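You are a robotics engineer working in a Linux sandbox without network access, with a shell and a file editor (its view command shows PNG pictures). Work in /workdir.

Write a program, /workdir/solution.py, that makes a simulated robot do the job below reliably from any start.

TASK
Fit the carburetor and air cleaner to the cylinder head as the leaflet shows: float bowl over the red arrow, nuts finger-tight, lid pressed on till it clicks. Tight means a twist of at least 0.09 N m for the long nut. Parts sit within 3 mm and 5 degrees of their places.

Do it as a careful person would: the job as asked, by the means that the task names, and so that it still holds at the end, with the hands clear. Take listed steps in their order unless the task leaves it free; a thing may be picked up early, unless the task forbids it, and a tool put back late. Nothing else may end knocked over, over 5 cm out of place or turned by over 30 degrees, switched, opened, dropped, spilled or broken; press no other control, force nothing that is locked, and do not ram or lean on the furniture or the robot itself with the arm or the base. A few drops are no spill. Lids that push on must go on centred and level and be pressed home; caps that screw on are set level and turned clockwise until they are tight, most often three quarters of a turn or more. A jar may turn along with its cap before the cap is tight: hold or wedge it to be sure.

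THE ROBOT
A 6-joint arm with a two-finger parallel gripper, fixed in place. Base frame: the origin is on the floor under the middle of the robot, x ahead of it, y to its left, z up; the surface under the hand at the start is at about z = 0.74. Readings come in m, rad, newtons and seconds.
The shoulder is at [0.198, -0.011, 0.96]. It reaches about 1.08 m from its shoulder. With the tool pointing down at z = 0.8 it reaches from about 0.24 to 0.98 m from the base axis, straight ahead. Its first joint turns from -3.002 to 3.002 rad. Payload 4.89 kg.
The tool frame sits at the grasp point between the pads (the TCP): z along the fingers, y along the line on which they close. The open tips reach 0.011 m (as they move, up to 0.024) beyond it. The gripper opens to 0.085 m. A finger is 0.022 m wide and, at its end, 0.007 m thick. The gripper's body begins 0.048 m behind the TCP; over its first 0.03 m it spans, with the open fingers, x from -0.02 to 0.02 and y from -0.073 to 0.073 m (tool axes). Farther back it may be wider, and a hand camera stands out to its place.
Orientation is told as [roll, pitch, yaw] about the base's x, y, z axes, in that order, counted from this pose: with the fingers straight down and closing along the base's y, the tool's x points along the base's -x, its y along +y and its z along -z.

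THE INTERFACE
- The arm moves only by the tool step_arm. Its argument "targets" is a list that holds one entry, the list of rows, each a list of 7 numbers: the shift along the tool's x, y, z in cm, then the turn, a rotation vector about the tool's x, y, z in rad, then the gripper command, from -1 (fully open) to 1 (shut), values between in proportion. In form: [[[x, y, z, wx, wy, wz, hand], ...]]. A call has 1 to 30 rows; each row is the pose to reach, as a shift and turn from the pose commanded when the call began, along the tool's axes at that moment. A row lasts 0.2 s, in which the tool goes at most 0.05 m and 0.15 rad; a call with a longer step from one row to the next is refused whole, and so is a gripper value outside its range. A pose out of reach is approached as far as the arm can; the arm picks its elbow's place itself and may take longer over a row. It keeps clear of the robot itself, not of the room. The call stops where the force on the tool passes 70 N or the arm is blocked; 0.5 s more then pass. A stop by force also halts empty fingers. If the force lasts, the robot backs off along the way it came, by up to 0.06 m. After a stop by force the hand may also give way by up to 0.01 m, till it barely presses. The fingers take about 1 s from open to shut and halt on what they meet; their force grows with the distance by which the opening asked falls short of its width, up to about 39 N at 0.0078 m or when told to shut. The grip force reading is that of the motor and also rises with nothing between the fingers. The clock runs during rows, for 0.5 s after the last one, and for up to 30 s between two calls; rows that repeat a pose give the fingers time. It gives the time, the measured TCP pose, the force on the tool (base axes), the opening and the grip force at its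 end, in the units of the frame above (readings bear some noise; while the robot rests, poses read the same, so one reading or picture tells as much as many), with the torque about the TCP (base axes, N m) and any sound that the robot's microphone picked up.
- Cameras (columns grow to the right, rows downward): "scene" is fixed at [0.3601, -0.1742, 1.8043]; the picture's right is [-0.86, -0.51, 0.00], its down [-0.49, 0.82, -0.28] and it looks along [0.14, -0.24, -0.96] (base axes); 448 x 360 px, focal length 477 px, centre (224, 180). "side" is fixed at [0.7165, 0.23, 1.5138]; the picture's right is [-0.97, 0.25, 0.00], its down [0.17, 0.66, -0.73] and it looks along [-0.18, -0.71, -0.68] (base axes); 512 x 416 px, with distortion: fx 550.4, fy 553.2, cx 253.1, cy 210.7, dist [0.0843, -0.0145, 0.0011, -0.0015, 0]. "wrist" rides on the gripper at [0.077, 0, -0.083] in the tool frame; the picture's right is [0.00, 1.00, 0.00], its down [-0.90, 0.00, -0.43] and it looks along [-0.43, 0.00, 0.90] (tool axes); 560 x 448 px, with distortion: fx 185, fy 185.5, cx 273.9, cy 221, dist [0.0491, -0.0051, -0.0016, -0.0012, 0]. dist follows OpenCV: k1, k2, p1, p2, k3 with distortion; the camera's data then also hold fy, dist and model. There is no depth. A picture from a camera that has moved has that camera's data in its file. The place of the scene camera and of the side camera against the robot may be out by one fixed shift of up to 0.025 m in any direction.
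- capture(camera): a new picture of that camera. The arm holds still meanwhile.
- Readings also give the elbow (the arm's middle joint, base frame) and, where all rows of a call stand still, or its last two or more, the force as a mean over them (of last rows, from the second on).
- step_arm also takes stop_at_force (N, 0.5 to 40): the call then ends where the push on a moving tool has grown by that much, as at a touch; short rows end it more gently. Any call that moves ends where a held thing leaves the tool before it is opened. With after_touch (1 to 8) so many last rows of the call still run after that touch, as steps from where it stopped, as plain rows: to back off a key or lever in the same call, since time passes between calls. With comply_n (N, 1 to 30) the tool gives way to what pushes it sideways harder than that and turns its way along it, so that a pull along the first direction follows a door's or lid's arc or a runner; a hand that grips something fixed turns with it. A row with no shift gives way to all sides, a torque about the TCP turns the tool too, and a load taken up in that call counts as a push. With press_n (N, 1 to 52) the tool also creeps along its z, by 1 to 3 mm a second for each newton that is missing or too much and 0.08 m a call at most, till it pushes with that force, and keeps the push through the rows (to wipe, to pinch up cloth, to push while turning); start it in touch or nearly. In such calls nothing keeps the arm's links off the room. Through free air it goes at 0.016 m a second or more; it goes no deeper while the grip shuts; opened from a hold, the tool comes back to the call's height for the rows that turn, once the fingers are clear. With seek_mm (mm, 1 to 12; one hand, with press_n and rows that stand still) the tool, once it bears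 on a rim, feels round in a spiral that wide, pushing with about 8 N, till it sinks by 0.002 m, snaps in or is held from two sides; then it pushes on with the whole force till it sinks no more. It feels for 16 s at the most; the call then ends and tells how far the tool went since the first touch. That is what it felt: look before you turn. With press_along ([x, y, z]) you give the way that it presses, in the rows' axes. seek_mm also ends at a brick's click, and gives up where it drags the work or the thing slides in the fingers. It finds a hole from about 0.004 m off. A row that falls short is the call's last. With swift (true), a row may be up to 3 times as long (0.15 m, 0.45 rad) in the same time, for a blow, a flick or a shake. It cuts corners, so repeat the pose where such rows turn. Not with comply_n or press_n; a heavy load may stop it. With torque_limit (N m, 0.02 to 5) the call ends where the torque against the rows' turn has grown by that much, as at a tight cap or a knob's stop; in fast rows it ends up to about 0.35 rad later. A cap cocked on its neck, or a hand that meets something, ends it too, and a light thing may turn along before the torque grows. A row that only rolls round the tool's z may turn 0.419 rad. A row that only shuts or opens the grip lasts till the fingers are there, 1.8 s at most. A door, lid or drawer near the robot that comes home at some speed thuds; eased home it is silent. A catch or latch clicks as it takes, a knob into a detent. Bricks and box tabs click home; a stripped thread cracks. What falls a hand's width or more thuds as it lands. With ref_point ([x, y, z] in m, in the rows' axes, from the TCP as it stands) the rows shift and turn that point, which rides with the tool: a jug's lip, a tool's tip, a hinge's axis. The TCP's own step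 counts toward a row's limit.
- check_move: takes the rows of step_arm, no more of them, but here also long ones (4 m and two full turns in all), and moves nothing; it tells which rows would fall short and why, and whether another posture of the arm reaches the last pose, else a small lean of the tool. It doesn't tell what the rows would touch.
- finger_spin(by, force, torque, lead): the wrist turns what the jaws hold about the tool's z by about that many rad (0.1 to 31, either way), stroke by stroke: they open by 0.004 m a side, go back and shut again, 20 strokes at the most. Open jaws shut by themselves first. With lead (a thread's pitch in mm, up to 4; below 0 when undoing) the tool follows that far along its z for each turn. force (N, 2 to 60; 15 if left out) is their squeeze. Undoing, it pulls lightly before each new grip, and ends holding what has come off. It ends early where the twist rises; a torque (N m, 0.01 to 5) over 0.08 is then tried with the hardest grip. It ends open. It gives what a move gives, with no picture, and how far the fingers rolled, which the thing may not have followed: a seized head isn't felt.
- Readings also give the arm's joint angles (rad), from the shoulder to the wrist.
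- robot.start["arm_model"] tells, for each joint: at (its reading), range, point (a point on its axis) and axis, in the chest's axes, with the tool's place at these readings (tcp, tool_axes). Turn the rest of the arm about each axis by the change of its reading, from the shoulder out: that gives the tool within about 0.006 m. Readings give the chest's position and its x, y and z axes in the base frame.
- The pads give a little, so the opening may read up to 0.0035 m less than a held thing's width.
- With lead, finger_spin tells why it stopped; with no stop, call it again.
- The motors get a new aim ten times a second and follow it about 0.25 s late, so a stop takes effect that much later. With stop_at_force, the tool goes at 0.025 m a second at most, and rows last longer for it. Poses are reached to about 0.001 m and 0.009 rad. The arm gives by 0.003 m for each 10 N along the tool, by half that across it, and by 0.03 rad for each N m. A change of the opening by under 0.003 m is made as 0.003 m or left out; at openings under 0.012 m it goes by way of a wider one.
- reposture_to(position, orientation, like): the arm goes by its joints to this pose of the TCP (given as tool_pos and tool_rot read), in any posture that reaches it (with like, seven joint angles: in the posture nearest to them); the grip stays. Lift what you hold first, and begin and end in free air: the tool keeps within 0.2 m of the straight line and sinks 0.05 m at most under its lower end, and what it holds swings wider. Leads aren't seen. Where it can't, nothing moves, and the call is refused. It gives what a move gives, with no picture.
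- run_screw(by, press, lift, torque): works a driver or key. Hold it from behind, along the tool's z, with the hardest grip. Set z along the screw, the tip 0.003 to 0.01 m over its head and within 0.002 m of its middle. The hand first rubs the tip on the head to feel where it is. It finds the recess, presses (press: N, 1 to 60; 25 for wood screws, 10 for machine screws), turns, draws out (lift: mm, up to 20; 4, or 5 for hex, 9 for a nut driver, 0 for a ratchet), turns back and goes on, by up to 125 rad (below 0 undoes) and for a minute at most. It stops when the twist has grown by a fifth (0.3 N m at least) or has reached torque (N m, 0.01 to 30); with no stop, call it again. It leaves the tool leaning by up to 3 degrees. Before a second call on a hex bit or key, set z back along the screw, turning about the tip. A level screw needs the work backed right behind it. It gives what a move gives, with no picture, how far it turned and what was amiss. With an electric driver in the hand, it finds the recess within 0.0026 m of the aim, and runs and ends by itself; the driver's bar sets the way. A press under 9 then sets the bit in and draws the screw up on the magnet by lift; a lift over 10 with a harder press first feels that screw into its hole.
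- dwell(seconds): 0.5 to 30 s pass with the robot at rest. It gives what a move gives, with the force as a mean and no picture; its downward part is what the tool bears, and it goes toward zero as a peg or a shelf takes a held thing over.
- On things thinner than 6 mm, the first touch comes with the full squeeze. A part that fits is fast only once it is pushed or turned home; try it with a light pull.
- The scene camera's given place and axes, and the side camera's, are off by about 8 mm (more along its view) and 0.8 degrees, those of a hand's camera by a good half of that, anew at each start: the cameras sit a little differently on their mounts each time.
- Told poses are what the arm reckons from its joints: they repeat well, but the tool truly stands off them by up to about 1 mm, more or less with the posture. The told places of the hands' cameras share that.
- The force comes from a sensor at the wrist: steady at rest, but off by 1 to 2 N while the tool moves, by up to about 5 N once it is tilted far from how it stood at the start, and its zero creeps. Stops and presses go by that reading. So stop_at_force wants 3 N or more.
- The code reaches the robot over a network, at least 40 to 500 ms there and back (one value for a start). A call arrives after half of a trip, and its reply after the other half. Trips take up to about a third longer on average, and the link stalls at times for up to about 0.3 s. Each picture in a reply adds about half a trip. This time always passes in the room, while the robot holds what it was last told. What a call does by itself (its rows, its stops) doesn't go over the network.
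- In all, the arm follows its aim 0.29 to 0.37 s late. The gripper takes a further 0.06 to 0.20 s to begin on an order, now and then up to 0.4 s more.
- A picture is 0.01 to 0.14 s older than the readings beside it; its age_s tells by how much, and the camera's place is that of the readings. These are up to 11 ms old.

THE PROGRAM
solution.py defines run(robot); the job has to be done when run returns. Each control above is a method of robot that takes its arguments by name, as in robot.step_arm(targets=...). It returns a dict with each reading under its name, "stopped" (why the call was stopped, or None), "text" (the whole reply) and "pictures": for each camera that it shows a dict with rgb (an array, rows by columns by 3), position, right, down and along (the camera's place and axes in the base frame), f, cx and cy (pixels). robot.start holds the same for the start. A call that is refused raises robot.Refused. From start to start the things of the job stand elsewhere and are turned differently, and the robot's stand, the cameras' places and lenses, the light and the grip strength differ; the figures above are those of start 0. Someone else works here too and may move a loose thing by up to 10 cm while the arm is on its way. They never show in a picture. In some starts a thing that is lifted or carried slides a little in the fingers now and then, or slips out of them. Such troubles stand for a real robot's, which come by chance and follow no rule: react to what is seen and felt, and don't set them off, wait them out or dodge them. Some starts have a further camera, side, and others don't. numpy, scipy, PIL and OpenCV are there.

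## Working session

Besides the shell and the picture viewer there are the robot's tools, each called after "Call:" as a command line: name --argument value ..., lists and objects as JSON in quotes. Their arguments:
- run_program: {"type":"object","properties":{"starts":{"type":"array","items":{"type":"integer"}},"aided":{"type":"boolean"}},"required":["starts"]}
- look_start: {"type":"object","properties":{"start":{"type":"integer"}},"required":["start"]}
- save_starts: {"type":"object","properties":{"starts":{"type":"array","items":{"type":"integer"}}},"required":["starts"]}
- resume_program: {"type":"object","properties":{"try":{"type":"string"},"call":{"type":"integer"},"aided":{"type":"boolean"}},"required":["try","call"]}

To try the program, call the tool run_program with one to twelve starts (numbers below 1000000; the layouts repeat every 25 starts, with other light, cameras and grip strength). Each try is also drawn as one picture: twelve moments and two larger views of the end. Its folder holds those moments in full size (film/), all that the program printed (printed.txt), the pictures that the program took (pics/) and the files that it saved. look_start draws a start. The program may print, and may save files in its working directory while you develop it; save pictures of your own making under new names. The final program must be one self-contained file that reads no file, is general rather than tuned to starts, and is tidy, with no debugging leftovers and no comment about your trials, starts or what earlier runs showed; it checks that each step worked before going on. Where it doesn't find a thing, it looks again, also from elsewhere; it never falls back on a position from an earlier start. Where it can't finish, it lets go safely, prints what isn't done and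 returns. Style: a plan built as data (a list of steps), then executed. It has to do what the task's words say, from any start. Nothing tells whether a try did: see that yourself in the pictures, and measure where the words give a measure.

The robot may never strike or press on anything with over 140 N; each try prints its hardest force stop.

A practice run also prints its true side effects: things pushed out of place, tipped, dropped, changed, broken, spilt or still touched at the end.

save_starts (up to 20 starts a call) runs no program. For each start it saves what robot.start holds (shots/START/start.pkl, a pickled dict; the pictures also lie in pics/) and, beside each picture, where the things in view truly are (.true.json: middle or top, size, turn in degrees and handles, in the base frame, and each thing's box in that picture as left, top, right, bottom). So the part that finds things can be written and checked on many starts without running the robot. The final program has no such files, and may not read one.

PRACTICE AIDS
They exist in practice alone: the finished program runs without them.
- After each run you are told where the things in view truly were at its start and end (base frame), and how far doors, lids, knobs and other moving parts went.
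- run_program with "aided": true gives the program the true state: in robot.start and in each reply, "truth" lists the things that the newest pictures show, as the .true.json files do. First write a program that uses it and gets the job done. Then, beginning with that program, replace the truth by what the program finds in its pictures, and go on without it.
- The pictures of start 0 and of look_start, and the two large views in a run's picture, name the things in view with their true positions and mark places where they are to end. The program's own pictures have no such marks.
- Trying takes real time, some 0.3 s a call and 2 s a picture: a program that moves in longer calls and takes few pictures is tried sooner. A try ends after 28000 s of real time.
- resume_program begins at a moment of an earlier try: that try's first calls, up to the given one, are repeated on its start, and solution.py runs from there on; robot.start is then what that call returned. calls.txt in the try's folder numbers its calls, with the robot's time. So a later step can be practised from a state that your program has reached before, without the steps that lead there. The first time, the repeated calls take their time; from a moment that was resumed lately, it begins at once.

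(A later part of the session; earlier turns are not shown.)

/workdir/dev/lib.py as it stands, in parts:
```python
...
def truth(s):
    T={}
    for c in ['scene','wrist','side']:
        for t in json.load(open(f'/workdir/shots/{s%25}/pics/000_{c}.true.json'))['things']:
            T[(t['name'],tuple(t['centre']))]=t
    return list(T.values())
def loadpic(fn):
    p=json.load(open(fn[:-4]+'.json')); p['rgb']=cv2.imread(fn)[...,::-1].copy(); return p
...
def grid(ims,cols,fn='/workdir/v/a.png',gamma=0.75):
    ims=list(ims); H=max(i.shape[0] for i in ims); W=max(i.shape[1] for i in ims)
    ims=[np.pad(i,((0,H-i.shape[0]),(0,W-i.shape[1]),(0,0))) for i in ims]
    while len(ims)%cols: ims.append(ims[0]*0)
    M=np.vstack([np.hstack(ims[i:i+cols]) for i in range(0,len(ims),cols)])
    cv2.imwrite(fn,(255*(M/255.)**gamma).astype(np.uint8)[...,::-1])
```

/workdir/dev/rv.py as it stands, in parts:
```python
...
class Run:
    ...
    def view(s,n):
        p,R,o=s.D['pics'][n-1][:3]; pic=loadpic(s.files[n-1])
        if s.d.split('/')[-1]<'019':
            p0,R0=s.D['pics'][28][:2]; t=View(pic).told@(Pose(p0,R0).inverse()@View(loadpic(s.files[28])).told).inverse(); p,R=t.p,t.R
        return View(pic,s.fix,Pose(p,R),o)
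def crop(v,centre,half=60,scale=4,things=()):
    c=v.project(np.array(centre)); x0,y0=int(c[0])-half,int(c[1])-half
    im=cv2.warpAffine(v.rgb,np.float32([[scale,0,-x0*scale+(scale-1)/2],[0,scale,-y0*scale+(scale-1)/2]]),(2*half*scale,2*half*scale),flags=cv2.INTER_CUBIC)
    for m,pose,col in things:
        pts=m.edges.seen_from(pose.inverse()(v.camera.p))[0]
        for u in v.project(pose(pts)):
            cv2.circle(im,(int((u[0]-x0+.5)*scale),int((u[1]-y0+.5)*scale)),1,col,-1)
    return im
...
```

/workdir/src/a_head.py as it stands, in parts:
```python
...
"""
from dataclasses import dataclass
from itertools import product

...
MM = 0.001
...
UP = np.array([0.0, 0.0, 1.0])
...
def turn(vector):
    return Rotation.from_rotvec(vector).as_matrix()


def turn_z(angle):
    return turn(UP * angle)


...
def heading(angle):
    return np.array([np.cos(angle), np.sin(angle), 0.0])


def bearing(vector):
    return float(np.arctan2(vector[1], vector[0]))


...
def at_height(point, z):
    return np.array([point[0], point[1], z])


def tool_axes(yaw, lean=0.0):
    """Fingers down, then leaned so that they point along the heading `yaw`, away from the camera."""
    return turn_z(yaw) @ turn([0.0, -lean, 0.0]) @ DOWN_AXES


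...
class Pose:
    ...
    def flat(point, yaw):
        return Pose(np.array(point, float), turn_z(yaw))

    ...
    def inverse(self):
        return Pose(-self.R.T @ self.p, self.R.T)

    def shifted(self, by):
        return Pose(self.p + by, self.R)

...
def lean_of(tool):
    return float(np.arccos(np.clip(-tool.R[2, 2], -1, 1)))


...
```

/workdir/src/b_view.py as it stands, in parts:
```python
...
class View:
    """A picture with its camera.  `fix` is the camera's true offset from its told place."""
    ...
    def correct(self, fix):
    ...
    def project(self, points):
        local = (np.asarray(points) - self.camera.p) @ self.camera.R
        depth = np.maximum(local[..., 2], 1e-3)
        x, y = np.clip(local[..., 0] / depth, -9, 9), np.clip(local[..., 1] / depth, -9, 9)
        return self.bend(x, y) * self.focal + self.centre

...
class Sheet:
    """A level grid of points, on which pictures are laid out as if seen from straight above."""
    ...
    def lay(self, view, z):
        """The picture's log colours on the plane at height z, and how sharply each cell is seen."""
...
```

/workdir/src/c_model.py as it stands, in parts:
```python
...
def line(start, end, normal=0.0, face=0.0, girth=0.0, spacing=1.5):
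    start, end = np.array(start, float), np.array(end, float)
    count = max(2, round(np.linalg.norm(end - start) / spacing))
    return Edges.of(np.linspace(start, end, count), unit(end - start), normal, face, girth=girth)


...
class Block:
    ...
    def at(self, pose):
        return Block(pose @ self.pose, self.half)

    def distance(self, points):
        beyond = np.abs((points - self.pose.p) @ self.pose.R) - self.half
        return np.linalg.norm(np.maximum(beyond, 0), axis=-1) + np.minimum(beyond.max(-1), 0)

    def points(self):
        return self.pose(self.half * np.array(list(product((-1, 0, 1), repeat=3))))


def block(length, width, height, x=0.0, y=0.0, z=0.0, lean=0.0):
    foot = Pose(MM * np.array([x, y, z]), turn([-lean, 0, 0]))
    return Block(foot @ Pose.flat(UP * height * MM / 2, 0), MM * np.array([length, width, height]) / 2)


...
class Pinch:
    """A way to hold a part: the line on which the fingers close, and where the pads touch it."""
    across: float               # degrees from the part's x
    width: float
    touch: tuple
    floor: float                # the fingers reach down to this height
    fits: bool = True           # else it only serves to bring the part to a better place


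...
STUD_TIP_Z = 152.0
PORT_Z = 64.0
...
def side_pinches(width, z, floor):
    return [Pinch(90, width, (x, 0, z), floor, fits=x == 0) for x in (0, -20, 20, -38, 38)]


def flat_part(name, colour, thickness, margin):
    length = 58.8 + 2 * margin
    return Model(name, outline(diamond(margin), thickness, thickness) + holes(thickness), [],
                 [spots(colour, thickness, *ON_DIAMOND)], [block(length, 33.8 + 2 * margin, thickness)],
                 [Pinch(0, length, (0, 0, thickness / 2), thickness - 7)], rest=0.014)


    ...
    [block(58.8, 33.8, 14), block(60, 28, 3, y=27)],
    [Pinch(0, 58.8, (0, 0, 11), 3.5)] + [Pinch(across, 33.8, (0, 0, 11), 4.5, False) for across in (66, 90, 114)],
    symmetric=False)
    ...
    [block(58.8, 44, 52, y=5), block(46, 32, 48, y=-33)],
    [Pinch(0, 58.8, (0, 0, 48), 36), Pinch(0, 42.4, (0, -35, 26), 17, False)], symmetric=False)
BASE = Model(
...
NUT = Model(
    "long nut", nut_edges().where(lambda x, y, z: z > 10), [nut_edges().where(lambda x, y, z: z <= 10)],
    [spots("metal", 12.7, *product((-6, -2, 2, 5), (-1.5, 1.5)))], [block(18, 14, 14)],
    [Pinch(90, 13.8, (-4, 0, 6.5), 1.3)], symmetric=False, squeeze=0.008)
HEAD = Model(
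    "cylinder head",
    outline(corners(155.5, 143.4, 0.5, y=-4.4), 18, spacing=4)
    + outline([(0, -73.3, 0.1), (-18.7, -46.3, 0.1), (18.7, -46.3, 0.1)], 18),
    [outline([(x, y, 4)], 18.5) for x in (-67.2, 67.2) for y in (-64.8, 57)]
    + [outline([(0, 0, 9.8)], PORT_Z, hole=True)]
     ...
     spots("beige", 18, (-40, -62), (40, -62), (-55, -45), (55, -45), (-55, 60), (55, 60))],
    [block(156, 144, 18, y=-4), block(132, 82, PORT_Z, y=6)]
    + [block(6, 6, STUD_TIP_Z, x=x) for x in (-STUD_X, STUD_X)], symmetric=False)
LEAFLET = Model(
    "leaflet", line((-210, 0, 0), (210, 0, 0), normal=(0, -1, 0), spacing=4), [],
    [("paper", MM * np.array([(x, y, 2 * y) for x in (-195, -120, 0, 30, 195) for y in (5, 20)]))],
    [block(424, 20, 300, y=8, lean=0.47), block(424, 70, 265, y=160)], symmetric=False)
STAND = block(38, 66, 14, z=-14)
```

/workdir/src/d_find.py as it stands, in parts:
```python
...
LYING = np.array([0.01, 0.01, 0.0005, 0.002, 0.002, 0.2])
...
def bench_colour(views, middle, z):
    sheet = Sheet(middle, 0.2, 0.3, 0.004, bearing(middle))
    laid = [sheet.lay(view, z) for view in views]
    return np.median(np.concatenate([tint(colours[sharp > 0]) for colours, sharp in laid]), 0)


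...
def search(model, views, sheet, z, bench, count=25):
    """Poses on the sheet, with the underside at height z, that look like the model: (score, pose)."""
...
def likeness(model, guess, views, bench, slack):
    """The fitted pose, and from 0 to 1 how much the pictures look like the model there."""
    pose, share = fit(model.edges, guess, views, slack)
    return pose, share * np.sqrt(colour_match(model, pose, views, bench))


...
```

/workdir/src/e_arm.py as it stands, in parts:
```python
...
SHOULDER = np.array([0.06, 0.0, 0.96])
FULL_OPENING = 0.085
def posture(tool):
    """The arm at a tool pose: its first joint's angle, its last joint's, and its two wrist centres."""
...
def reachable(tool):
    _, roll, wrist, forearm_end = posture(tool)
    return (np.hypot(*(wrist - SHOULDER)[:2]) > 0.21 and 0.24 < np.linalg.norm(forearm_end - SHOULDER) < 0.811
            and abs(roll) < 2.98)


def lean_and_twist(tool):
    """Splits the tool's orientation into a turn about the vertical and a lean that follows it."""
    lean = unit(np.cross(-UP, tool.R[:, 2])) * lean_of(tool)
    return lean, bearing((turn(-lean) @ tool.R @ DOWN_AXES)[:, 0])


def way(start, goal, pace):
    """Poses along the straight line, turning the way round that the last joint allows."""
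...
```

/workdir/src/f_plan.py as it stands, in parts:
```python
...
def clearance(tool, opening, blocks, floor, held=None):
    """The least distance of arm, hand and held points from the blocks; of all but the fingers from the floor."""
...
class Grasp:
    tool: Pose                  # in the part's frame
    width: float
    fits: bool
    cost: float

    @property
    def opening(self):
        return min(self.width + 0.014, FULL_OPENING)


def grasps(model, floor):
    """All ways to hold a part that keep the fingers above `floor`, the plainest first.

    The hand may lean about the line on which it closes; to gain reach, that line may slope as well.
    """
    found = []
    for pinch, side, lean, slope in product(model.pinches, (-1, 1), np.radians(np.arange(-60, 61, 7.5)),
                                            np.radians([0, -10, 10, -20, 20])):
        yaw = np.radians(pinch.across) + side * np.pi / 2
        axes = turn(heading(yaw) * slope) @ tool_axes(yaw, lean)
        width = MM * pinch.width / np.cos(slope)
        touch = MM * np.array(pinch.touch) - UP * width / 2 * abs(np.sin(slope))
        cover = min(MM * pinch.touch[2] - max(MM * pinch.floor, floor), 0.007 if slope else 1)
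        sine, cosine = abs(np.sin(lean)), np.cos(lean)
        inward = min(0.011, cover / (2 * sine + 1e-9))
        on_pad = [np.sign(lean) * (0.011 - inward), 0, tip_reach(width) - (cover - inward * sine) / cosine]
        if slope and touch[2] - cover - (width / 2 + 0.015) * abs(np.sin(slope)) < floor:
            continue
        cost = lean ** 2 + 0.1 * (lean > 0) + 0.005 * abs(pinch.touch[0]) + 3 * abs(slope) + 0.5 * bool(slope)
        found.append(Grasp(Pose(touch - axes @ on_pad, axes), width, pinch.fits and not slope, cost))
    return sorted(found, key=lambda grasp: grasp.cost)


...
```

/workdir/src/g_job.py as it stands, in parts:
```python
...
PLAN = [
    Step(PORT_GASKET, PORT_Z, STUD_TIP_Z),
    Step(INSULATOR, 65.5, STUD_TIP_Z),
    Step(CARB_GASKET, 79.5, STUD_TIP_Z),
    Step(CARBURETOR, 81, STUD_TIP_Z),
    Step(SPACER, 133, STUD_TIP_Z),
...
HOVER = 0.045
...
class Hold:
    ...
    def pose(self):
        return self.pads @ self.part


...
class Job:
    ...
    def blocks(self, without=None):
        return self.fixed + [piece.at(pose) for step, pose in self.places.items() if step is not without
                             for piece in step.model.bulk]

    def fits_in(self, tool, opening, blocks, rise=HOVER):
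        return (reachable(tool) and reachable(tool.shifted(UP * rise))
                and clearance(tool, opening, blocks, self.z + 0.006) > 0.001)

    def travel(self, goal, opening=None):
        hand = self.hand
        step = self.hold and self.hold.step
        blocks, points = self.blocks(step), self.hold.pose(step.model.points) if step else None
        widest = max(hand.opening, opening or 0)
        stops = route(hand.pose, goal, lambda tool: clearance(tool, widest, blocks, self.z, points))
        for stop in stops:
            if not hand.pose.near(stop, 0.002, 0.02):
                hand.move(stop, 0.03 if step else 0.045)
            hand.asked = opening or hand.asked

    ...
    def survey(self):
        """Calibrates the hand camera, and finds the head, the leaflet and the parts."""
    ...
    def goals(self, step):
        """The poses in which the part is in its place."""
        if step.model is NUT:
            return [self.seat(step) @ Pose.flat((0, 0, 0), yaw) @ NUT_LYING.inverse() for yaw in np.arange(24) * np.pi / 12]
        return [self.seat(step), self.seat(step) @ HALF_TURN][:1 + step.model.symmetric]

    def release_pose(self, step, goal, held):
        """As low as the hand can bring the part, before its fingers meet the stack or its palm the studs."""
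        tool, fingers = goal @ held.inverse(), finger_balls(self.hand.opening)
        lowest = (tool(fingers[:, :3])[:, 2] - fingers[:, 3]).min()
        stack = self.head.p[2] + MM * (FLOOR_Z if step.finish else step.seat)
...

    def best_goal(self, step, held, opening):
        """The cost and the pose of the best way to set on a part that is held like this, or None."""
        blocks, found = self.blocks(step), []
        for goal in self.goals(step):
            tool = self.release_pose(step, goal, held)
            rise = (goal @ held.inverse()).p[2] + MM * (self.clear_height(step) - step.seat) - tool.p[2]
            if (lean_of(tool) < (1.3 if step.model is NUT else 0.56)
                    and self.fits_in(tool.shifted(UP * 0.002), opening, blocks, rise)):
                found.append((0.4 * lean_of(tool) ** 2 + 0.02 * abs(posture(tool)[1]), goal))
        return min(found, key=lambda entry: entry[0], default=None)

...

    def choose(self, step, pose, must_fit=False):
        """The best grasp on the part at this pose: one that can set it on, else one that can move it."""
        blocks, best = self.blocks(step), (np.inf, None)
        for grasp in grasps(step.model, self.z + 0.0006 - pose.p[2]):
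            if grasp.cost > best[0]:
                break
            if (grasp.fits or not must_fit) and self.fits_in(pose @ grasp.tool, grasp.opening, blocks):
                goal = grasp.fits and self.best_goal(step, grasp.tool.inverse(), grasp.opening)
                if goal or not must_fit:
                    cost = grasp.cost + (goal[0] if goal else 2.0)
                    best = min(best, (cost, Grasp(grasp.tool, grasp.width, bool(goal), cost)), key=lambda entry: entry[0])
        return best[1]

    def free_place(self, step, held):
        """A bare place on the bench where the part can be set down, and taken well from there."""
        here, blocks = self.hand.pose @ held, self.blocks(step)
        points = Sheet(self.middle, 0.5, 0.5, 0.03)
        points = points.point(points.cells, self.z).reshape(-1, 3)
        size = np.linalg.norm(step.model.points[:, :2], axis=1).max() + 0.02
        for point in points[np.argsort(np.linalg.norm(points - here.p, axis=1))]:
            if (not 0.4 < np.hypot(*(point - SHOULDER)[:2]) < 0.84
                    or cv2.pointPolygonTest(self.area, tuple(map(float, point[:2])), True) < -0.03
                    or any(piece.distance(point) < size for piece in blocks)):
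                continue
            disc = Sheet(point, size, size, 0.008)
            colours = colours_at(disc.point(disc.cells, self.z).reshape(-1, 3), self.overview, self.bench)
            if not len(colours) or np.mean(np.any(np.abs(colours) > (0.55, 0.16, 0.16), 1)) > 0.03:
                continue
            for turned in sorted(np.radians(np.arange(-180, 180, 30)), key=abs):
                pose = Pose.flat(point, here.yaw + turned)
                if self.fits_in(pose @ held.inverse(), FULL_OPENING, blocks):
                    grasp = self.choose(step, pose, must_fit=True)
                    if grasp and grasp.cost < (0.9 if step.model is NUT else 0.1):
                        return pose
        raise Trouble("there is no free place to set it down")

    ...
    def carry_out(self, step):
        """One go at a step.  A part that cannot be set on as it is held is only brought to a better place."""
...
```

```bash
cd /workdir && cut -c1-200 runs/020_start0/dbg.txt | head -8; cat >> dev/rv.py <<'EOF'
class FakeRobot:
    def __init__(s,start): s.start=start
class Replay:
    """runs Job.survey on the stored pictures of a run"""
    def __new__(c,r,start=0):
        j=Job(FakeRobot(pickle.load(open(f'/workdir/shots/{start%25}/start.pkl','rb')))); n=[0]
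        def look():
            n[0]+=1; v=r.view(n[0]); v.correct(j.hand.fix); j.hand.pose=v.tool; return v
        j.hand.look=look; j.travel=lambda *a,**k:None; j.n=n
        return j
EOF
cat > /tmp/a.py <<'EOF'
exec(open('/workdir/dev/rv.py').read())
r=Run(20); j=Replay(r,0); j.survey()
s=PLAN[0]; p=j.places[s]; g=grasps(s.model,j.z+.0006-p.p[2])[:4]
B=j.blocks(s)
for x in g:
    t=p@x.tool; print(reachable(t),posture(t)[1],[(i,round(c,4)) for i,b in enumerate(B) if (c:=clearance(t,x.opening,[b],j.z))<0.004])
print(len(j.fixed),[ (b.pose.p,b.half) for b in B[:12]])
EOF
python3 /tmp/a.py
```

```text
[80s p12] SURVEY [ 1.033 -2.713  5.504 -1.426 -5.72  -5.389] 0.7399 (577.5 -364.2 739.3) rv(0.001 -0.001 -2.355) 0.78 9 missing []
[86s p13] spot port gasket 1 (648.8 -262.2 753.8) rv(0.000 0.000 0.969) 0.95 TRUE (648.0 -263.0 755.0) yaw -125 tilt 0
[86s p13]   choose None
[86s p13] !! TROUBLE take it cannot be reached
[91s p14] spot port gasket 1 (648.8 -262.2 753.8) rv(-0.000 -0.000 0.969) 0.96 TRUE (648.0 -263.0 755.0) yaw -125 tilt 0
[91s p14]   choose None
[91s p14] !! TROUBLE take it cannot be reached
[96s p15] spot port gasket 1 (649.2 -262.2 753.9) rv(-0.000 0.000 0.968) 0.96 TRUE (648.0 -263.0 755.0) yaw -125 tilt 0
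True -0.022805391193077947 [(0, np.float64(-0.0009)), (1, np.float64(-0.0043))]
False 3.1187872623967157 [(0, np.float64(-0.0009)), (1, np.float64(-0.0043))]
True -0.021397432427607506 [(0, np.float64(-0.0007)), (1, np.float64(-0.0033))]
False 3.1176404791528167 [(0, np.float64(-0.001)), (1, np.float64(-0.0054))]
9 [(array([ 0.5748, -0.3612,  0.7486]), array([0.078, 0.072, 0.009])), (array([ 0.5819, -0.3683,  0.7716]), array([0.066, 0.041, 0.032])), (array([ 0.5928, -0.3488,  0.8156]), array([0.003, 0.003, 0.076])), (array([ 0.5624, -0.3792,  0.8156]), array([0.003, 0.003, 0.076])), (array([ 0.7828, -0.6238,  0.8737]), array([0.212, 0.01 , 0.15 ])), (array([ 0.8421, -0.6834,  0.8724]), array([0.212 , 0.035 , 0.1325])), (array([ 0.6492, -0.262 ,  0.7471]), array([0.019, 0.033, 0.007])), (array([ 0.7028, -0.2988,  0.7472]), array([0.019, 0.033, 0.007])), (array([ 0.7563, -0.3355,  0.7468]), array([0.019, 0.033, 0.007])), (array([ 0.8434, -0.2769,  0.7469]), array([0.0294, 0.0169, 0.007 ])), (array([ 0.848 , -0.3035,  0.7414]), array([0.03  , 0.014 , 0.0015])), (array([ 0.7028, -0.2988,  0.7549]), array([0.0307, 0.0182, 0.0008]))]
```

```bash
cd /workdir && cat > /tmp/a.py <<'EOF'
exec(open('/workdir/dev/rv.py').read())
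r=Run(20)
ims=[]
for n,z in ((10,.064),(11,.064),(12,.018)):
    v=r.view(n); sh=Sheet(r.head.p,.1,.1,.0005,r.head.yaw); c,_=sh.lay(v,r.z+z); im=np.clip(np.exp(c)-12,0,255).astype(np.uint8)[::-1].copy()
    for k in range(0,401,40):
        cv2.line(im,(k,0),(k,8),(255,255,0)); cv2.line(im,(0,k),(8,k),(255,255,0))
        for l in range(0,401,40): cv2.circle(im,(k,l),1,(0,255,0),-1)
    ims.append(im)
for n in (2,7,13):
    v=r.view(n); ims.append(crop(v,r.head(UP*.03),50 if n<13 else 100,4 if n<13 else 2))
grid(ims,3)
EOF
python3 /tmp/a.py
```

```text
(no output)
```

View /workdir/v/a.png

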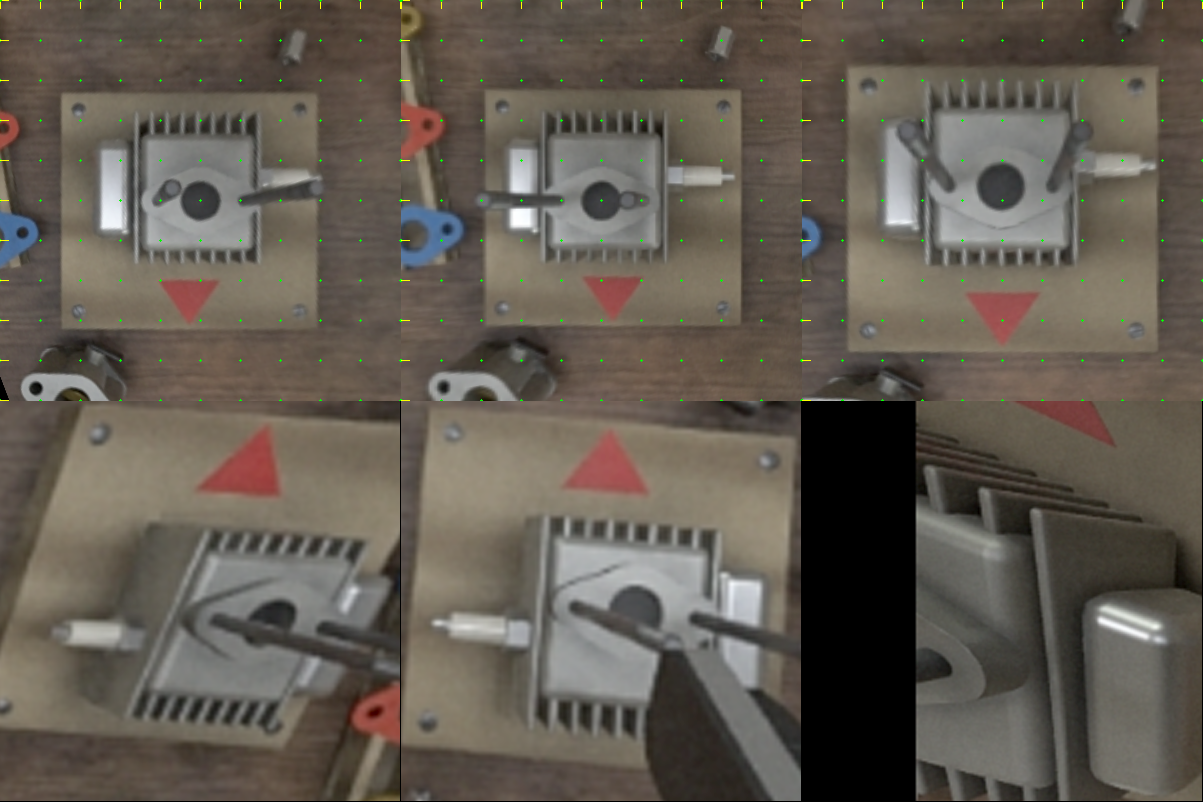

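```bash
cd /workdir && python3 - <<'EOF'
def edit(p,*pairs):
    s=open(p).read()
    for a,b in pairs:
        assert a in s,a
        s=s.replace(a,b)
    open(p,'w').write(s)
edit('src/c_model.py',("block(132, 82, PORT_Z, y=6)]","block(68, 82, PORT_Z, y=6), block(24, 52, 58, x=-44, y=7), block(44, 18, 56, x=54, y=12)]"),
 ("[block(156, 144, 18, y=-4), block(68, 82, PORT_Z, y=6), block(24, 52, 58, x=-44, y=7), block(44, 18, 56, x=54, y=12)]\n    + [","[block(156, 144, 18, y=-4), block(68, 82, PORT_Z, y=6), block(24, 52, 58, x=-44, y=7)]\n    + [block(44, 18, 56, x=54, y=12)] + ["))
edit('src/f_plan.py',('''    cost: float

    @property
    def opening(self):
        return min(self.width + 0.014, FULL_OPENING)
''','''    cost: float
    opening: float = FULL_OPENING
'''),
('''        found.append(Grasp(Pose(touch - axes @ on_pad, axes), width, pinch.fits and not slope, cost))
''','''        found += [Grasp(Pose(touch - axes @ on_pad, axes), width, pinch.fits and not slope, cost + extra, width + gap)
                  for gap, extra in ((0.014, 0), (0.008, 0.05), (0.005, 0.3))]
'''))
edit('src/g_job.py',("Grasp(grasp.tool, grasp.width, bool(goal), cost)","replace(grasp, fits=bool(goal), cost=cost)"))
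edit('src/a_head.py',("import dataclass\n","import dataclass, replace\n"))
EOF
cat > dev/edit.py <<'EOF'
def edit(p,*pairs):
    p='/workdir/'+p; s=open(p).read()
    for a,b in pairs:
        if isinstance(a,tuple):
            i=s.index(a[0]); j=s.index(a[1],i); s=s[:i]+b+s[j:]
        else:
            assert a in s,a
            s=s.replace(a,b)
    open(p,'w').write(s)
EOF
cat > dev/heads.py <<'EOF'
exec(open('/workdir/dev/lib.py').read())
out={}
for s in range(25):
    V=[]
    for c in ('scene','side'):
        fn=f'shots/{s}/pics/000_{c}.png'
        if not os.path.exists(fn): continue
        v=View(loadpic(fn)); T=[t for t in json.load(open(fn[:-4]+'.true.json'))['things'] if max(t['size'])<0.15 and min(t['box'][:2])>2 and t['box'][2]<v.rgb.shape[1]-3 and t['box'][3]<v.rgb.shape[0]-3]
        X=np.array([t['centre'] for t in T]); U=np.array([[(t['box'][0]+t['box'][2])/2-.5,(t['box'][1]+t['box'][3])/2-.5] for t in T])
        def res(x):
            v.camera=v.told@Pose(x[:3],turn(x[3:])); return np.r_[(v.project(X)-U).ravel(),x/0.02]
        v.correct(least_squares(res,np.zeros(6),loss='soft_l1').x); V.append(v)
    j=V[0]; al=j.camera.R[:,2]; mid=j.camera.p+al*(0.74-j.camera.p[2])/al[2]
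    b=bench_colour(V,mid,0.74); sh=Sheet(mid,0.35,0.35,0.002,bearing(mid))
    best=max((likeness(HEAD,g,V,b,LYING) for _,g in search(HEAD,V,sh,0.74,b,12)[:4]),key=lambda e:e[1])
    out[s]=(best[0].p,best[0].yaw); print(s,best[0].p,round(np.degrees(best[0].yaw)),round(best[1],2),round(np.hypot(*best[0].p[:2]),2),end=' | ')
pickle.dump(out,open('dev/heads.pkl','wb'))
EOF
python3 dev/heads.py
```

```text
0 [ 0.5757 -0.3647  0.7399] -135 0.76 0.68 | 1 [0.7659 0.1994 0.7407] -90 0.8 0.79 | Traceback (most recent call last):
  File "/workdir/dev/heads.py", line 8, in <module>
    v=View(loadpic(fn)); T=[t for t in json.load(open(fn[:-4]+'.true.json'))['things'] if max(t['size'])<0.15 and min(t['box'][:2])>2 and t['box'][2]<v.rgb.shape[1]-3 and t['box'][3]<v.rgb.shape[0]-3]
                                                                                                                      ~^^^^^^^
KeyError: 'box'
```

```bash
cd /workdir && sed -i "s/if max(t\['size'\])<0.15 and/if 'box' in t and max(t['size'])<0.15 and/" dev/heads.py && python3 dev/heads.py
```

```text
0 [ 0.5757 -0.3647  0.7399] -135 0.76 0.68 | 1 [0.7659 0.1994 0.7407] -90 0.8 0.79 | 2 [0.6158 0.1488 0.7411] -90 0.81 0.63 | 3 [ 0.6836 -0.4007  0.7403] -135 0.79 0.79 | 4 [0.6664 0.1507 0.7397] -90 0.82 0.68 | 5 [0.7151 0.3503 0.7402] -90 0.84 0.8 | 6 [0.7151 0.3492 0.7407] -90 0.85 0.8 | 7 [ 0.6831 -0.4001  0.7398] -135 0.81 0.79 | 8 [0.6156 0.3503 0.741 ] -90 0.82 0.71 | 9 [ 0.6473 -0.2939  0.7401] -135 0.85 0.71 | 10 [ 0.7174 -0.2929  0.7409] -135 0.59 0.77 | 11 [0.4713 0.4715 0.7406] -45 0.82 0.67 | 12 [ 0.6461 -0.2943  0.7403] -135 0.31 0.71 | 13 [ 0.6469 -0.2938  0.7411] -135 0.82 0.71 | 14 [0.7161 0.3002 0.7399] -90 0.48 0.78 | 15 [ 0.5417 -0.4707  0.7407] -135 0.84 0.72 | 16 [0.5654 0.3986 0.7408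] -89 0.62 0.69 | 17 [ 0.6831 -0.4706  0.7401] -135 0.83 0.83 | 18 [0.7151 0.15   0.7402] -90 0.81 0.73 | 19 [ 0.7172 -0.2942  0.7406] -135 0.82 0.78 | 20 [ 0.6473 -0.435   0.7407] -135 0.85 0.78 | 21 [ 0.5652 -0.1999  0.7402] -90 0.72 0.6 | 22 [ 0.6123 -0.3297  0.7402] -135 0.87 0.7 | 23 [ 0.6475 -0.3648  0.7399] -135 0.74 0.74 | 24 [0.5653 0.     0.7404] -90 0.82 0.57 | 
```

```bash
cd /workdir && cat > dev/plan.py <<'EOF'
exec(open('/workdir/dev/lib.py').read())
HEADS=pickle.load(open('/workdir/dev/heads.pkl','rb'))
OFFS={'insulator block':(0,12),'carburetor':(2.5,-11.2)}
class Rob:
    def __init__(s,k): s.start=pickle.load(open(f'/workdir/shots/{k}/start.pkl','rb'))
def make(k,seed=0,jit=0.0):
    rng=np.random.default_rng(seed*100+k); j=Job(Rob(k)); h=j.hand; T=truth(k); log=[]
    j.head=Pose.flat(at_height(HEADS[k][0],.74),np.round(HEADS[k][1]/(np.pi/4))*np.pi/4); j.fixed=[b.at(j.head) for b in HEAD.bulk]
    for t in T:
        if t['name']=='carburetor leaflet':
            y=np.radians(t['yaw']); j.fixed+=[b.at(Pose.flat(at_height(t['centre'],.74)-.091*heading(y+np.pi/2),y)) for b in LEAFLET.bulk]; break
    for s in PLAN:
        t=next(t for t in T if t['name']==s.model.name); T.remove(t)
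        y=np.radians(t['yaw']) if s.model is not NUT and (not seed or s.model.rest) else rng.uniform(-np.pi,np.pi); o=OFFS.get(s.model.name,(0,0))
        j.places[s]=Pose.flat(at_height(t['centre'],.74+s.model.rest)-turn_z(y)@[o[0]*MM,o[1]*MM,0],y)
    j.fixed+=[STAND.at(p) for s,p in j.places.items() if s.model.rest]
    j.area=cv2.convexHull(np.float32([p.p[:2] for p in (j.head,*j.places.values())]))
    j.calls=0
    def follow(poses,**o):
        j.calls+=1
        for p in poses:
            if not (np.linalg.norm(posture(p)[3]-SHOULDER)<0.816 and abs(posture(p)[1])<3.05): log.append(f'UNREACH {np.linalg.norm(posture(p)[3]-SHOULDER):.3f} {posture(p)[1]:.2f}'); break
        h.pose=poses[-1]; h.opening=max(h.asked,j.hold.grasp.width if j.hold else 0); h.gripping=True; h.reply=dict(stopped=None,text='heard twist')
    h.follow=follow; h.look=lambda:None; h.note=lambda r:None; h.robot.finger_spin=lambda **k:None
    j.still_there=lambda *a:True; j.measure_hold=lambda:j.hold.pose
    def find(step): j.view(at_height(j.places[step].p,j.z),0.15,0)
    j.find=find
    ch=j.choose
    def choose(step,pose,must_fit=False):
        g=ch(step,pose,must_fit)
        if not must_fit and g and (g.cost>(0.1 if step.model is not NUT else 0.9)): log.append(f"{step.model.name[-9:]}:{'' if g.fits else 'FETCH '}c{g.cost:.2f} l{np.degrees(lean_of(pose@g.tool)):.0f} o{(g.opening-g.width)*1000:.0f}")
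        return g
    j.choose=choose
    return j,log
def traced(*a): return None
def best_fit(e,g,*a): return g,1.0
def colour_match(*a): return 1.0
def colours_at(p,*a): return np.zeros((len(p),3))
def test(k,seed=0):
    j,log=make(k,seed); t=time.time()
    try: [j.view(j.head(UP*STUD_TIP_Z*MM),0.14,s) for s in (-1.4,1.4,0)]
    except Trouble as e: log.append(f'!!HEADVIEW {e}')
    for s in PLAN:
        for _ in range(3):
            try:
                if j.carry_out(s): break
            except Trouble as e:
                log.append(f'!!{s.model.name}: {e} (held {bool(j.hold)})'); j.hold=None; j.places[s]=j.goals(s)[0]; j.hand.pose=Pose(j.head(UP*.3),tool_axes(bearing(j.head.p))); break
        else: log.append(f'!!{s.model.name} loops')
        j.done.append(s)
    return f'{k}/{seed} {time.time()-t:.0f}s '+' | '.join(log)
if __name__=='__main__':
    from multiprocessing import Pool
    ks=eval(sys.argv[1]) if len(sys.argv)>1 else range(25); seeds=eval(sys.argv[2]) if len(sys.argv)>2 else [0]
    with Pool(2) as p:
        for l in p.starmap(test,[(k,s) for s in seeds for k in ks],1): print(l)
EOF
OMP_NUM_THREADS=1 timeout 560 python3 dev/plan.py 2>&1 | cut -c1-330
```

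```text
0/0 7s 
1/0 5s tor block:FETCH c2.15 l23 o14 | !!long nut: it cannot be reached (held False)
2/0 5s 
3/0 5s !!air cleaner lid: it cannot be reached (held False)
4/0 4s !!spacer plate: it cannot be reached (held False)
5/0 6s arburetor:FETCH c4.16 l48 o14
6/0 5s or gasket:c0.31 l0 o5 | arburetor:FETCH c2.62 l45 o14 | !!long nut: it cannot be reached (held False)
7/0 8s tor block:FETCH c2.37 l30 o14 | arburetor:c0.22 l23 o14 | long nut:FETCH c2.17 l23 o14
8/0 6s cer plate:c0.10 l15 o14 | long nut:FETCH c2.02 l0 o14
9/0 5s aner base:FETCH c2.10 l0 o14
10/0 5s cer plate:c0.15 l15 o8
11/0 8s long nut:FETCH c2.02 l0 o14 | long nut:FETCH c2.02 l0 o14
12/0 5s 
13/0 6s tor block:c0.18 l8 o8
14/0 6s 
15/0 7s long nut:FETCH c2.02 l0 o14 | foam pad:c0.24 l23 o14
16/0 8s long nut:FETCH c2.02 l0 o14
17/0 9s long nut:FETCH c2.17 l23 o14 | !!air cleaner lid: it cannot be reached (held False)
18/0 5s 
19/0 9s long nut:FETCH c2.02 l0 o14
20/0 4s arburetor:c0.38 l30 o14
21/0 7s 
22/0 7s 
23/0 6s tor block:FETCH c2.17 l15 o14
24/0 6s long nut:FETCH c2.02 l0 o14 | !!long nut: there is no clear way for the arm (held True)
```

```bash
cd /workdir && cat > /tmp/a.py <<'EOF'
exec(open('/workdir/dev/plan.py').read().split("if __name__")[0])
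def why(k,i):
    j,log=make(k); s=PLAN[i]
    for q in PLAN[:i]: j.places[q]=j.goals(q)[0]; j.done.append(q)
    p=j.places[s]; B=j.blocks(s); print(k,s.model.name,(j.head.inverse()@p).p.round(3),np.degrees((j.head.inverse()@p).yaw).round(),'r',np.hypot(*p.p[:2]).round(3))
    out=[]
    for g in grasps(s.model,j.z+.0006-p.p[2]):
        t=p@g.tool; c=[clearance(t,g.opening,[b],0) for b in B]; fl=clearance(t,g.opening,[],j.z+.006)
        out.append((min(min(c),fl),round(min(c),4),int(np.argmin(c)),round(fl,3),reachable(t),round(np.linalg.norm(posture(t)[3]-SHOULDER),3),round(posture(t)[1],2),round(np.degrees(lean_of(t))),round(g.cost,2),g.fits))
    print('  first',out[0][1:],out[1][1:])
    for o in sorted([o for o in out if o[4]],reverse=True)[:2]: print('  best',o[1:])
    return j,s
why(1,6);why(1,7);why(4,4);why(6,6);why(6,7);j,s=why(9,5)
for g in j.goals(s):
    h=grasps(s.model,.0006)
    for x in h[:2]:
        t=j.release_pose(s,g,x.tool.inverse()); print(posture(t)[1],posture(j.places[s]@x.tool)[1],reachable(t),clearance(t.shifted(UP*.002),x.opening,j.blocks(s),j.z+.006))
EOF
python3 /tmp/a.py
```

```text
1 long nut [0.04 0.09 0.  ] 94.0 r 0.871
  first (np.float64(-0.0181), 16, np.float64(0.03), np.True_, np.float64(0.698), np.float64(-0.04), 0, np.float64(0.02), True) (np.float64(0.0018), 13, np.float64(0.03), np.False_, np.float64(0.698), np.float64(3.1), 0, np.float64(0.02), True)
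  best (np.float64(0.0004), 16, np.float64(0.028), np.True_, np.float64(0.805), np.float64(-0.04), 23, np.float64(0.22), True)
  best (np.float64(0.0004), 16, np.float64(0.028), np.True_, np.float64(0.805), np.float64(-0.04), 23, np.float64(0.17), True)
1 long nut [0.265 0.086 0.   ] -108.0 r 0.855
  first (np.float64(0.0327), 23, np.float64(0.03), np.False_, np.float64(0.689), np.float64(-3.08), 0, np.float64(0.02), True) (np.float64(0.0327), 23, np.float64(0.03), np.True_, np.float64(0.689), np.float64(0.06), 0, np.float64(0.02), True)
  best (np.float64(0.0331), 23, np.float64(0.03), np.True_, np.float64(0.655), np.float64(0.06), 8, np.float64(0.14), True)
  best (np.float64(0.0322), 23, np.float64(0.03), np.True_, np.float64(0.725), np.float64(0.06), 8, np.float64(0.04), True)
4 spacer plate [-0.113  0.027  0.014] -19.0 r 0.742
  first (np.float64(-0.0035), 0, np.float64(0.043), np.True_, np.float64(0.575), np.float64(-2.61), 0, np.float64(0.0), True) (np.float64(-0.0035), 0, np.float64(0.043), np.True_, np.float64(0.575), np.float64(0.53), 0, np.float64(0.0), True)
  best (np.float64(-0.0014), 0, np.float64(0.036), np.True_, np.float64(0.493), np.float64(0.57), 30, np.float64(0.67), True)
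  best (np.float64(-0.0014), 0, np.float64(0.036), np.True_, np.float64(0.493), np.float64(-2.57), 30, np.float64(0.57), True)
6 long nut [-0.017  0.117  0.   ] 104.0 r 0.909
  first (np.float64(-0.0146), 13, np.float64(0.03), np.True_, np.float64(0.741), np.float64(0.05), 0, np.float64(0.02), True) (np.float64(0.0169), 1, np.float64(0.03), np.False_, np.float64(0.741), np.float64(-3.1), 0, np.float64(0.02), True)
  best (np.float64(-0.0014), 16, np.float64(0.03), np.True_, np.float64(0.777), np.float64(0.04), 8, np.float64(0.34), True)
  best (np.float64(-0.0014), 16, np.float64(0.03), np.True_, np.float64(0.777), np.float64(0.04), 8, np.float64(0.09), True)
6 long nut [0.379 0.016 0.   ] 34.0 r 0.732
  first (np.float64(0.0306), 22, np.float64(0.03), np.True_, np.float64(0.558), np.float64(0.74), 0, np.float64(0.02), True) (np.float64(0.0306), 22, np.float64(0.03), np.True_, np.float64(0.558), np.float64(-2.4), 0, np.float64(0.02), True)
  best (np.float64(0.0355), 22, np.float64(0.03), np.True_, np.float64(0.538), np.float64(0.78), 8, np.float64(0.14), True)
  best (np.float64(0.0355), 22, np.float64(0.03), np.True_, np.float64(0.538), np.float64(-2.37), 8, np.float64(0.04), True)
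9 air cleaner base [0.113 0.061 0.   ] -90.0 r 0.74
  first (np.float64(-0.0097), 0, np.float64(0.033), np.False_, np.float64(0.579), np.float64(3.08), 0, np.float64(0.0), True) (np.float64(-0.0097), 0, np.float64(0.033), np.True_, np.float64(0.579), np.float64(-0.06), 0, np.float64(0.0), True)
  best (np.float64(0.0214), 0, np.float64(0.03), np.True_, np.float64(0.558), np.float64(-0.06), 15, np.float64(0.66), False)
  best (np.float64(0.0214), 0, np.float64(0.03), np.True_, np.float64(0.558), np.float64(-0.06), 15, np.float64(0.41), False)
1.6867395013844908 3.0839917440144644 True 0.01450769230769239
-1.454853152205302 -0.05760090957532867 True 0.01450769230769239
-1.454853152205302 3.0839917440144644 True 0.01450769230769239
1.6867395013844912 -0.05760090957532867 True 0.01450769230769239
```

```bash
cd /workdir && cat > /tmp/a.py <<'EOF'
exec(open('/workdir/dev/rv.py').read())
r=Run(18); ims=[]
c=np.array([.67,.566,.754]); yaw=1.707
for n,z in ((41,.014),(42,.014),(44,.014)):
    v=r.view(n); sh=Sheet(c+heading(yaw-np.pi/2)*.035,.05,.075,.00025,yaw); cc,_=sh.lay(v,r.z+z); im=np.clip(np.exp(cc)-12,0,255).astype(np.uint8)[::-1].copy()
    for k in range(0,401,40):
        for l in range(20,601,40): cv2.circle(im,(k,l),1,(0,255,0),-1)
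    ims.append(im)
grid(ims,3)
EOF
python3 /tmp/a.py; python3 - <<'EOF'
exec(open('/workdir/dev/lib.py').read())
print([t for t in truth(16) if 'stand' in t['name']][:1])
print(sorted({t['name'] for k in range(25) for t in truth(k)}))
EOF
```

```text
[{'name': 'gasket stand', 'centre': [0.668, 0.567, 0.747], 'size': [0.038, 0.17, 0.014], 'yaw': -82.0, 'tilt': 0, 'foot_top_z': [0.74, 0.754], 'box': [91, 256, 181, 298]}]
['air cleaner base', 'air cleaner lid', 'axle nut', 'carburetor', 'carburetor gasket', 'carburetor leaflet', 'foam pad', 'gasket stand', 'hub cap', 'insulator block', 'long nut', 'pleated filter', 'port gasket', 'spacer plate']
```

View /workdir/v/a.png

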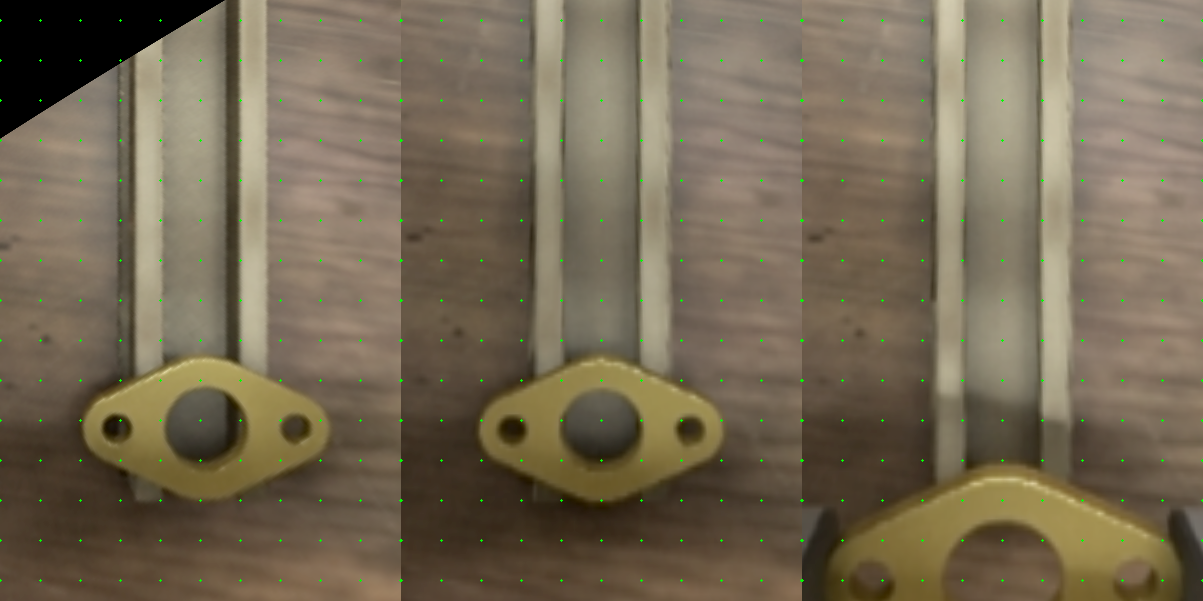

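```bash
cd /workdir && python3 - <<'EOF'
exec(open('dev/edit.py').read())
edit('src/c_model.py',
('''    fits: bool = True           # else''','''    cost: float = 0.0           # how much less sure it is than the best one
    fits: bool = True           # else'''),
("floor, fits=x == 0) for x in (0, -20, 20, -38, 38)]","floor, 0.01 * abs(x)) for x in (0, -20, 20, -38, 38)]"),
("[Pinch(0, length, (0, 0, thickness / 2), thickness - 7)], rest=0.014)","""[Pinch(0, length, (0, 0, thickness / 2), thickness - 7),
                  Pinch(90, 33.8 + 2 * margin, (0, 0, thickness - 0.2), 0.3, 1.0)], rest=0.014)"""),
("4.5, False) for across","4.5, 0.3) for across"),
("17, False)]","17, fits=False)]"),
("[Pinch(90, 13.8, (-4, 0, 6.5), 1.3)], symmetric","[Pinch(90, 13.8, (-4, 0, 6.5), 1.3), Pinch(0, 18.2, (0, 0, 6.5), 1.3, fits=False)], symmetric"),
("STAND = block(38, 66, 14, z=-14)","STAND = block(36, 66, 12.8, z=-14)"))
edit('src/f_plan.py',("np.radians([0, -10, 10, -20, 20])","np.radians([0, -10, 10, -18, 18, -25, 25])"),
("lean ** 2 + 0.1 * (lean > 0) + 0.005 * abs(pinch.touch[0]) + 3","pinch.cost + lean ** 2 + 0.1 * (lean > 0) + 3"),
("0.007 if slope else 1)","0.006 if slope else 1)"),
("(width / 2 + 0.015) * abs","(width / 2 + 0.012) * abs"))
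edit('dev/plan.py',("def make(k,seed=0,jit=0.0):","""def relayout(j,rng):
    \"\"\"positions as in another layout, jittered, with new turns, not overlapping\"\"\"
    k=int(rng.integers(25)); o,_=make(k); new={}; obs=[b for b in j.fixed]
    def clear(bl): return all(a.distance(np.linspace(b.points(),b.points()[::-1][[2,1,0]*9] if 0 else np.roll(b.points(),3,0),4).reshape(-1,3)).min()>0.006 for a in obs for b in bl)
    rel={s:o.head.inverse()@p for s,p in o.places.items()}; G=[s for s in PLAN if s.model.rest]
    for s in [PLAN[2]]+[s for s in PLAN if s not in G]:
        for _ in range(300):
            p=j.head@Pose.flat(rel[s].p+[*rng.normal(0,.035,2),0],rel[s].yaw+rng.normal(0,.3) if s in G else rng.uniform(-np.pi,np.pi))
            ps={q:p@rel[s].inverse()@rel[q] for q in G} if s in G else {s:p}
            bl=[b.at(v) for q,v in ps.items() for b in q.model.bulk+([STAND] if q in G else [])]
            if clear(bl) and all(.33<np.hypot(*v.p[:2])<(1.07 if s not in G else .98) for v in ps.values()): break
        new.update(ps); obs+=bl
    j.places=new
def make(k,seed=0,jit=0.0):"""),
("if s.model is not NUT and (not seed or s.model.rest) else","if s.model is not NUT else"),
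("    j.fixed+=[STAND","    if seed>=10: relayout(j,rng)\n    j.fixed+=[STAND"),
("(0.1 if step.model is not NUT else 0.9)","(0.6 if step.model is not NUT else 0.9)"))
EOF
OMP_NUM_THREADS=1 timeout 560 python3 dev/plan.py "range(25)" "[0,1,2]" 2>&1 | cut -c1-330 | grep -E '!!|UNRE|Error|/0 .*:'
```

```text
1/0 8s long nut:FETCH c2.37 l15 o5 | !!long nut: there is no clear way for the arm (held False)
3/0 5s eaner lid:FETCH c3.44 l18 o14
4/0 7s cer plate:c1.03 l0 o14
5/0 6s arburetor:FETCH c4.06 l48 o14
6/0 7s arburetor:FETCH c2.62 l45 o14 | long nut:FETCH c2.00 l0 o14
7/0 6s tor block:c0.83 l30 o14 | long nut:FETCH c2.15 l23 o14
8/0 7s long nut:FETCH c2.00 l0 o14
11/0 9s long nut:FETCH c2.00 l0 o14 | long nut:FETCH c2.00 l0 o14
15/0 6s long nut:FETCH c2.00 l0 o14
16/0 7s long nut:FETCH c2.00 l0 o14
17/0 11s long nut:FETCH c2.15 l23 o14 | eaner lid:FETCH c4.10 l35 o14
19/0 8s long nut:FETCH c2.00 l0 o14
23/0 5s tor block:c0.70 l30 o14
24/0 6s long nut:FETCH c2.00 l0 o14 | !!long nut: there is no clear way for the arm (held True)
17/1 8s long nut:FETCH c2.25 l23 o14 | !!long nut: there is no clear way for the arm (held False) | eaner lid:FETCH c4.10 l35 o14
1/2 7s long nut:FETCH c2.37 l15 o5 | !!long nut: there is no clear way for the arm (held False)
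11/2 11s !!long nut: there is no clear way for the arm (held False)
15/2 7s !!long nut: there is no clear way for the arm (held False)
```

```bash
cd /workdir && cat > /tmp/a.py <<'EOF'
exec(open('/workdir/dev/plan.py').read().split("if __name__")[0])
import traceback
_route=route
def route(a,b,room):
    try: return _route(a,b,room)
    except Trouble:
        f=lambda p:f'{p.p.round(3)} lean {np.degrees(lean_of(p)):.0f} roll {posture(p)[1]:.2f} stretch {np.linalg.norm(posture(p)[3]-SHOULDER):.3f} wr {np.hypot(*(posture(p)[2]-SHOULDER)[:2]):.3f} room {room(p):.3f}'
        print('FROM',f(a),'\n  TO',f(b),[x.name for x in traceback.extract_stack()[-5:-1]])
        W=way(Pose(at_height(a.p,1.02),a.R),Pose(at_height(b.p,1.02),b.R),.02); print('  rolls',np.round([posture(p)[1] for p in W][::3],2))
        raise
for k,s in ((1,0),(24,0),(17,1),(11,2),(15,2)): test(k,s)
EOF
python3 /tmp/a.py
```

```text
FROM [0.883 0.164 0.851] lean 0 roll -0.16 stretch 0.740 wr 0.839 room 0.036 
  TO [0.856 0.154 0.812] lean 15 roll 1.44 stretch 0.701 wr 0.806 room -0.010 ['test', 'carry_out', 'take', 'travel']
  rolls [-0.05  0.3   0.64  0.98  1.33]
FROM [ 0.42  -0.208  0.812] lean 23 roll -2.20 stretch 0.268 wr 0.384 room 0.078 
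  TO [ 0.546 -0.011  0.927] lean 70 roll 0.15 stretch 0.244 wr 0.307 room 0.019 ['test', 'carry_out', 'set_on', 'travel']
  rolls [-2.1  -1.8  -1.49 -1.17 -0.85 -0.53 -0.23  0.06]
FROM [ 0.809 -0.406  0.802] lean 0 roll -0.16 stretch 0.746 wr 0.852 room 0.017 
  TO [ 0.776 -0.395  0.812] lean 23 roll 0.54 stretch 0.787 wr 0.885 room -0.009 ['test', 'carry_out', 'take', 'travel']
  rolls [-0.08  0.16  0.39]
FROM [0.641 0.477 0.802] lean 0 roll -0.18 stretch 0.645 wr 0.752 room 0.029 
  TO [0.603 0.459 0.813] lean 30 roll -1.71 stretch 0.599 wr 0.709 room 0.001 ['test', 'carry_out', 'take', 'travel']
  rolls [-0.27 -0.56 -0.85 -1.13 -1.42 -1.71]
FROM [ 0.505 -0.605  0.802] lean 0 roll -0.18 stretch 0.644 wr 0.751 room 0.028 
  TO [ 0.489 -0.578  0.813] lean 30 roll -0.42 stretch 0.742 wr 0.834 room 0.007 ['test', 'carry_out', 'take', 'travel']
  rolls [-0.22 -0.33 -0.42]
```

```bash
cd /workdir && python3 - <<'EOF'
exec(open('dev/edit.py').read())
edit('src/e_arm.py',('''def lean_and_twist(''','''def strain(tool):
    """A cost for postures near the limits of the arm."""
    _, roll, _, forearm_end = posture(tool)
    return 0.02 * abs(roll) + 2 * max(0, abs(np.linalg.norm(forearm_end - SHOULDER) - 0.6) - 0.18)


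def lean_and_twist('''))
edit('src/g_job.py',(("    def fits_in(","    def travel("),'''    def fits_in(self, tool, opening, blocks, rise=HOVER, room=0.001):
        """Whether the hand can come straight down to this pose."""
        return all(reachable(pose) and clearance(pose, opening, blocks, self.z + 0.006) > room
                   for pose in (tool.shifted(UP * rise * share) for share in (0, 1, 0.5)))

'''),
("0.02 * abs(posture(tool)[1])","strain(tool)"),
('''    def choose(self, step, pose, must_fit=False):
        """The best grasp on the part at this pose: one that can set it on, else one that can move it."""
''','''    def choose(self, step, pose, must_fit=False):
        """The best grasp on the part at this pose: one that can set it on, else one that can move it."""
'''),
("self.fits_in(pose @ grasp.tool, grasp.opening, blocks):","self.fits_in(pose @ grasp.tool, grasp.opening, blocks,\n                                                             room=0.012 if must_fit else 0.001):"),
("if self.fits_in(pose @ held.inverse(), FULL_OPENING, blocks):","if self.fits_in(pose @ held.inverse(), self.hold.grasp.opening, blocks, room=0.004):"),
)
EOF
OMP_NUM_THREADS=1 timeout 560 python3 dev/plan.py "range(25)" "[0,2,10,11,12]" 2>&1 | cut -c1-230 | grep -E '!!|UNRE|Error'
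```

```text
1/0 9s long nut:FETCH c2.57 l30 o5 | !!long nut: there is no clear way for the arm (held False)
1/2 5s !!long nut: it cannot be reached (held False)
15/2 6s !!long nut: there is no clear way for the arm (held False)
2/10 5s !!long nut: it cannot be reached (held False)
12/10 4s !!long nut: it cannot be reached (held False)
14/10 5s tor block:c0.70 l30 o14 | !!foam pad: it cannot be reached (held False)
15/10 4s !!long nut: it cannot be reached (held False)
20/10 3s !!long nut: it cannot be reached (held False)
2/12 5s !!long nut: it cannot be reached (held False)
5/12 9s arburetor:FETCH c2.43 l38 o14 | !!carburetor: there is no free place to set it down (held True) | long nut:FETCH c2.17 l15 o14 | long nut:FETCH c2.00 l0 o14
16/12 6s arburetor:FETCH c3.09 l18 o14 | !!long nut: it cannot be reached (held False)
19/12 5s !!foam pad: it cannot be reached (held False)
```

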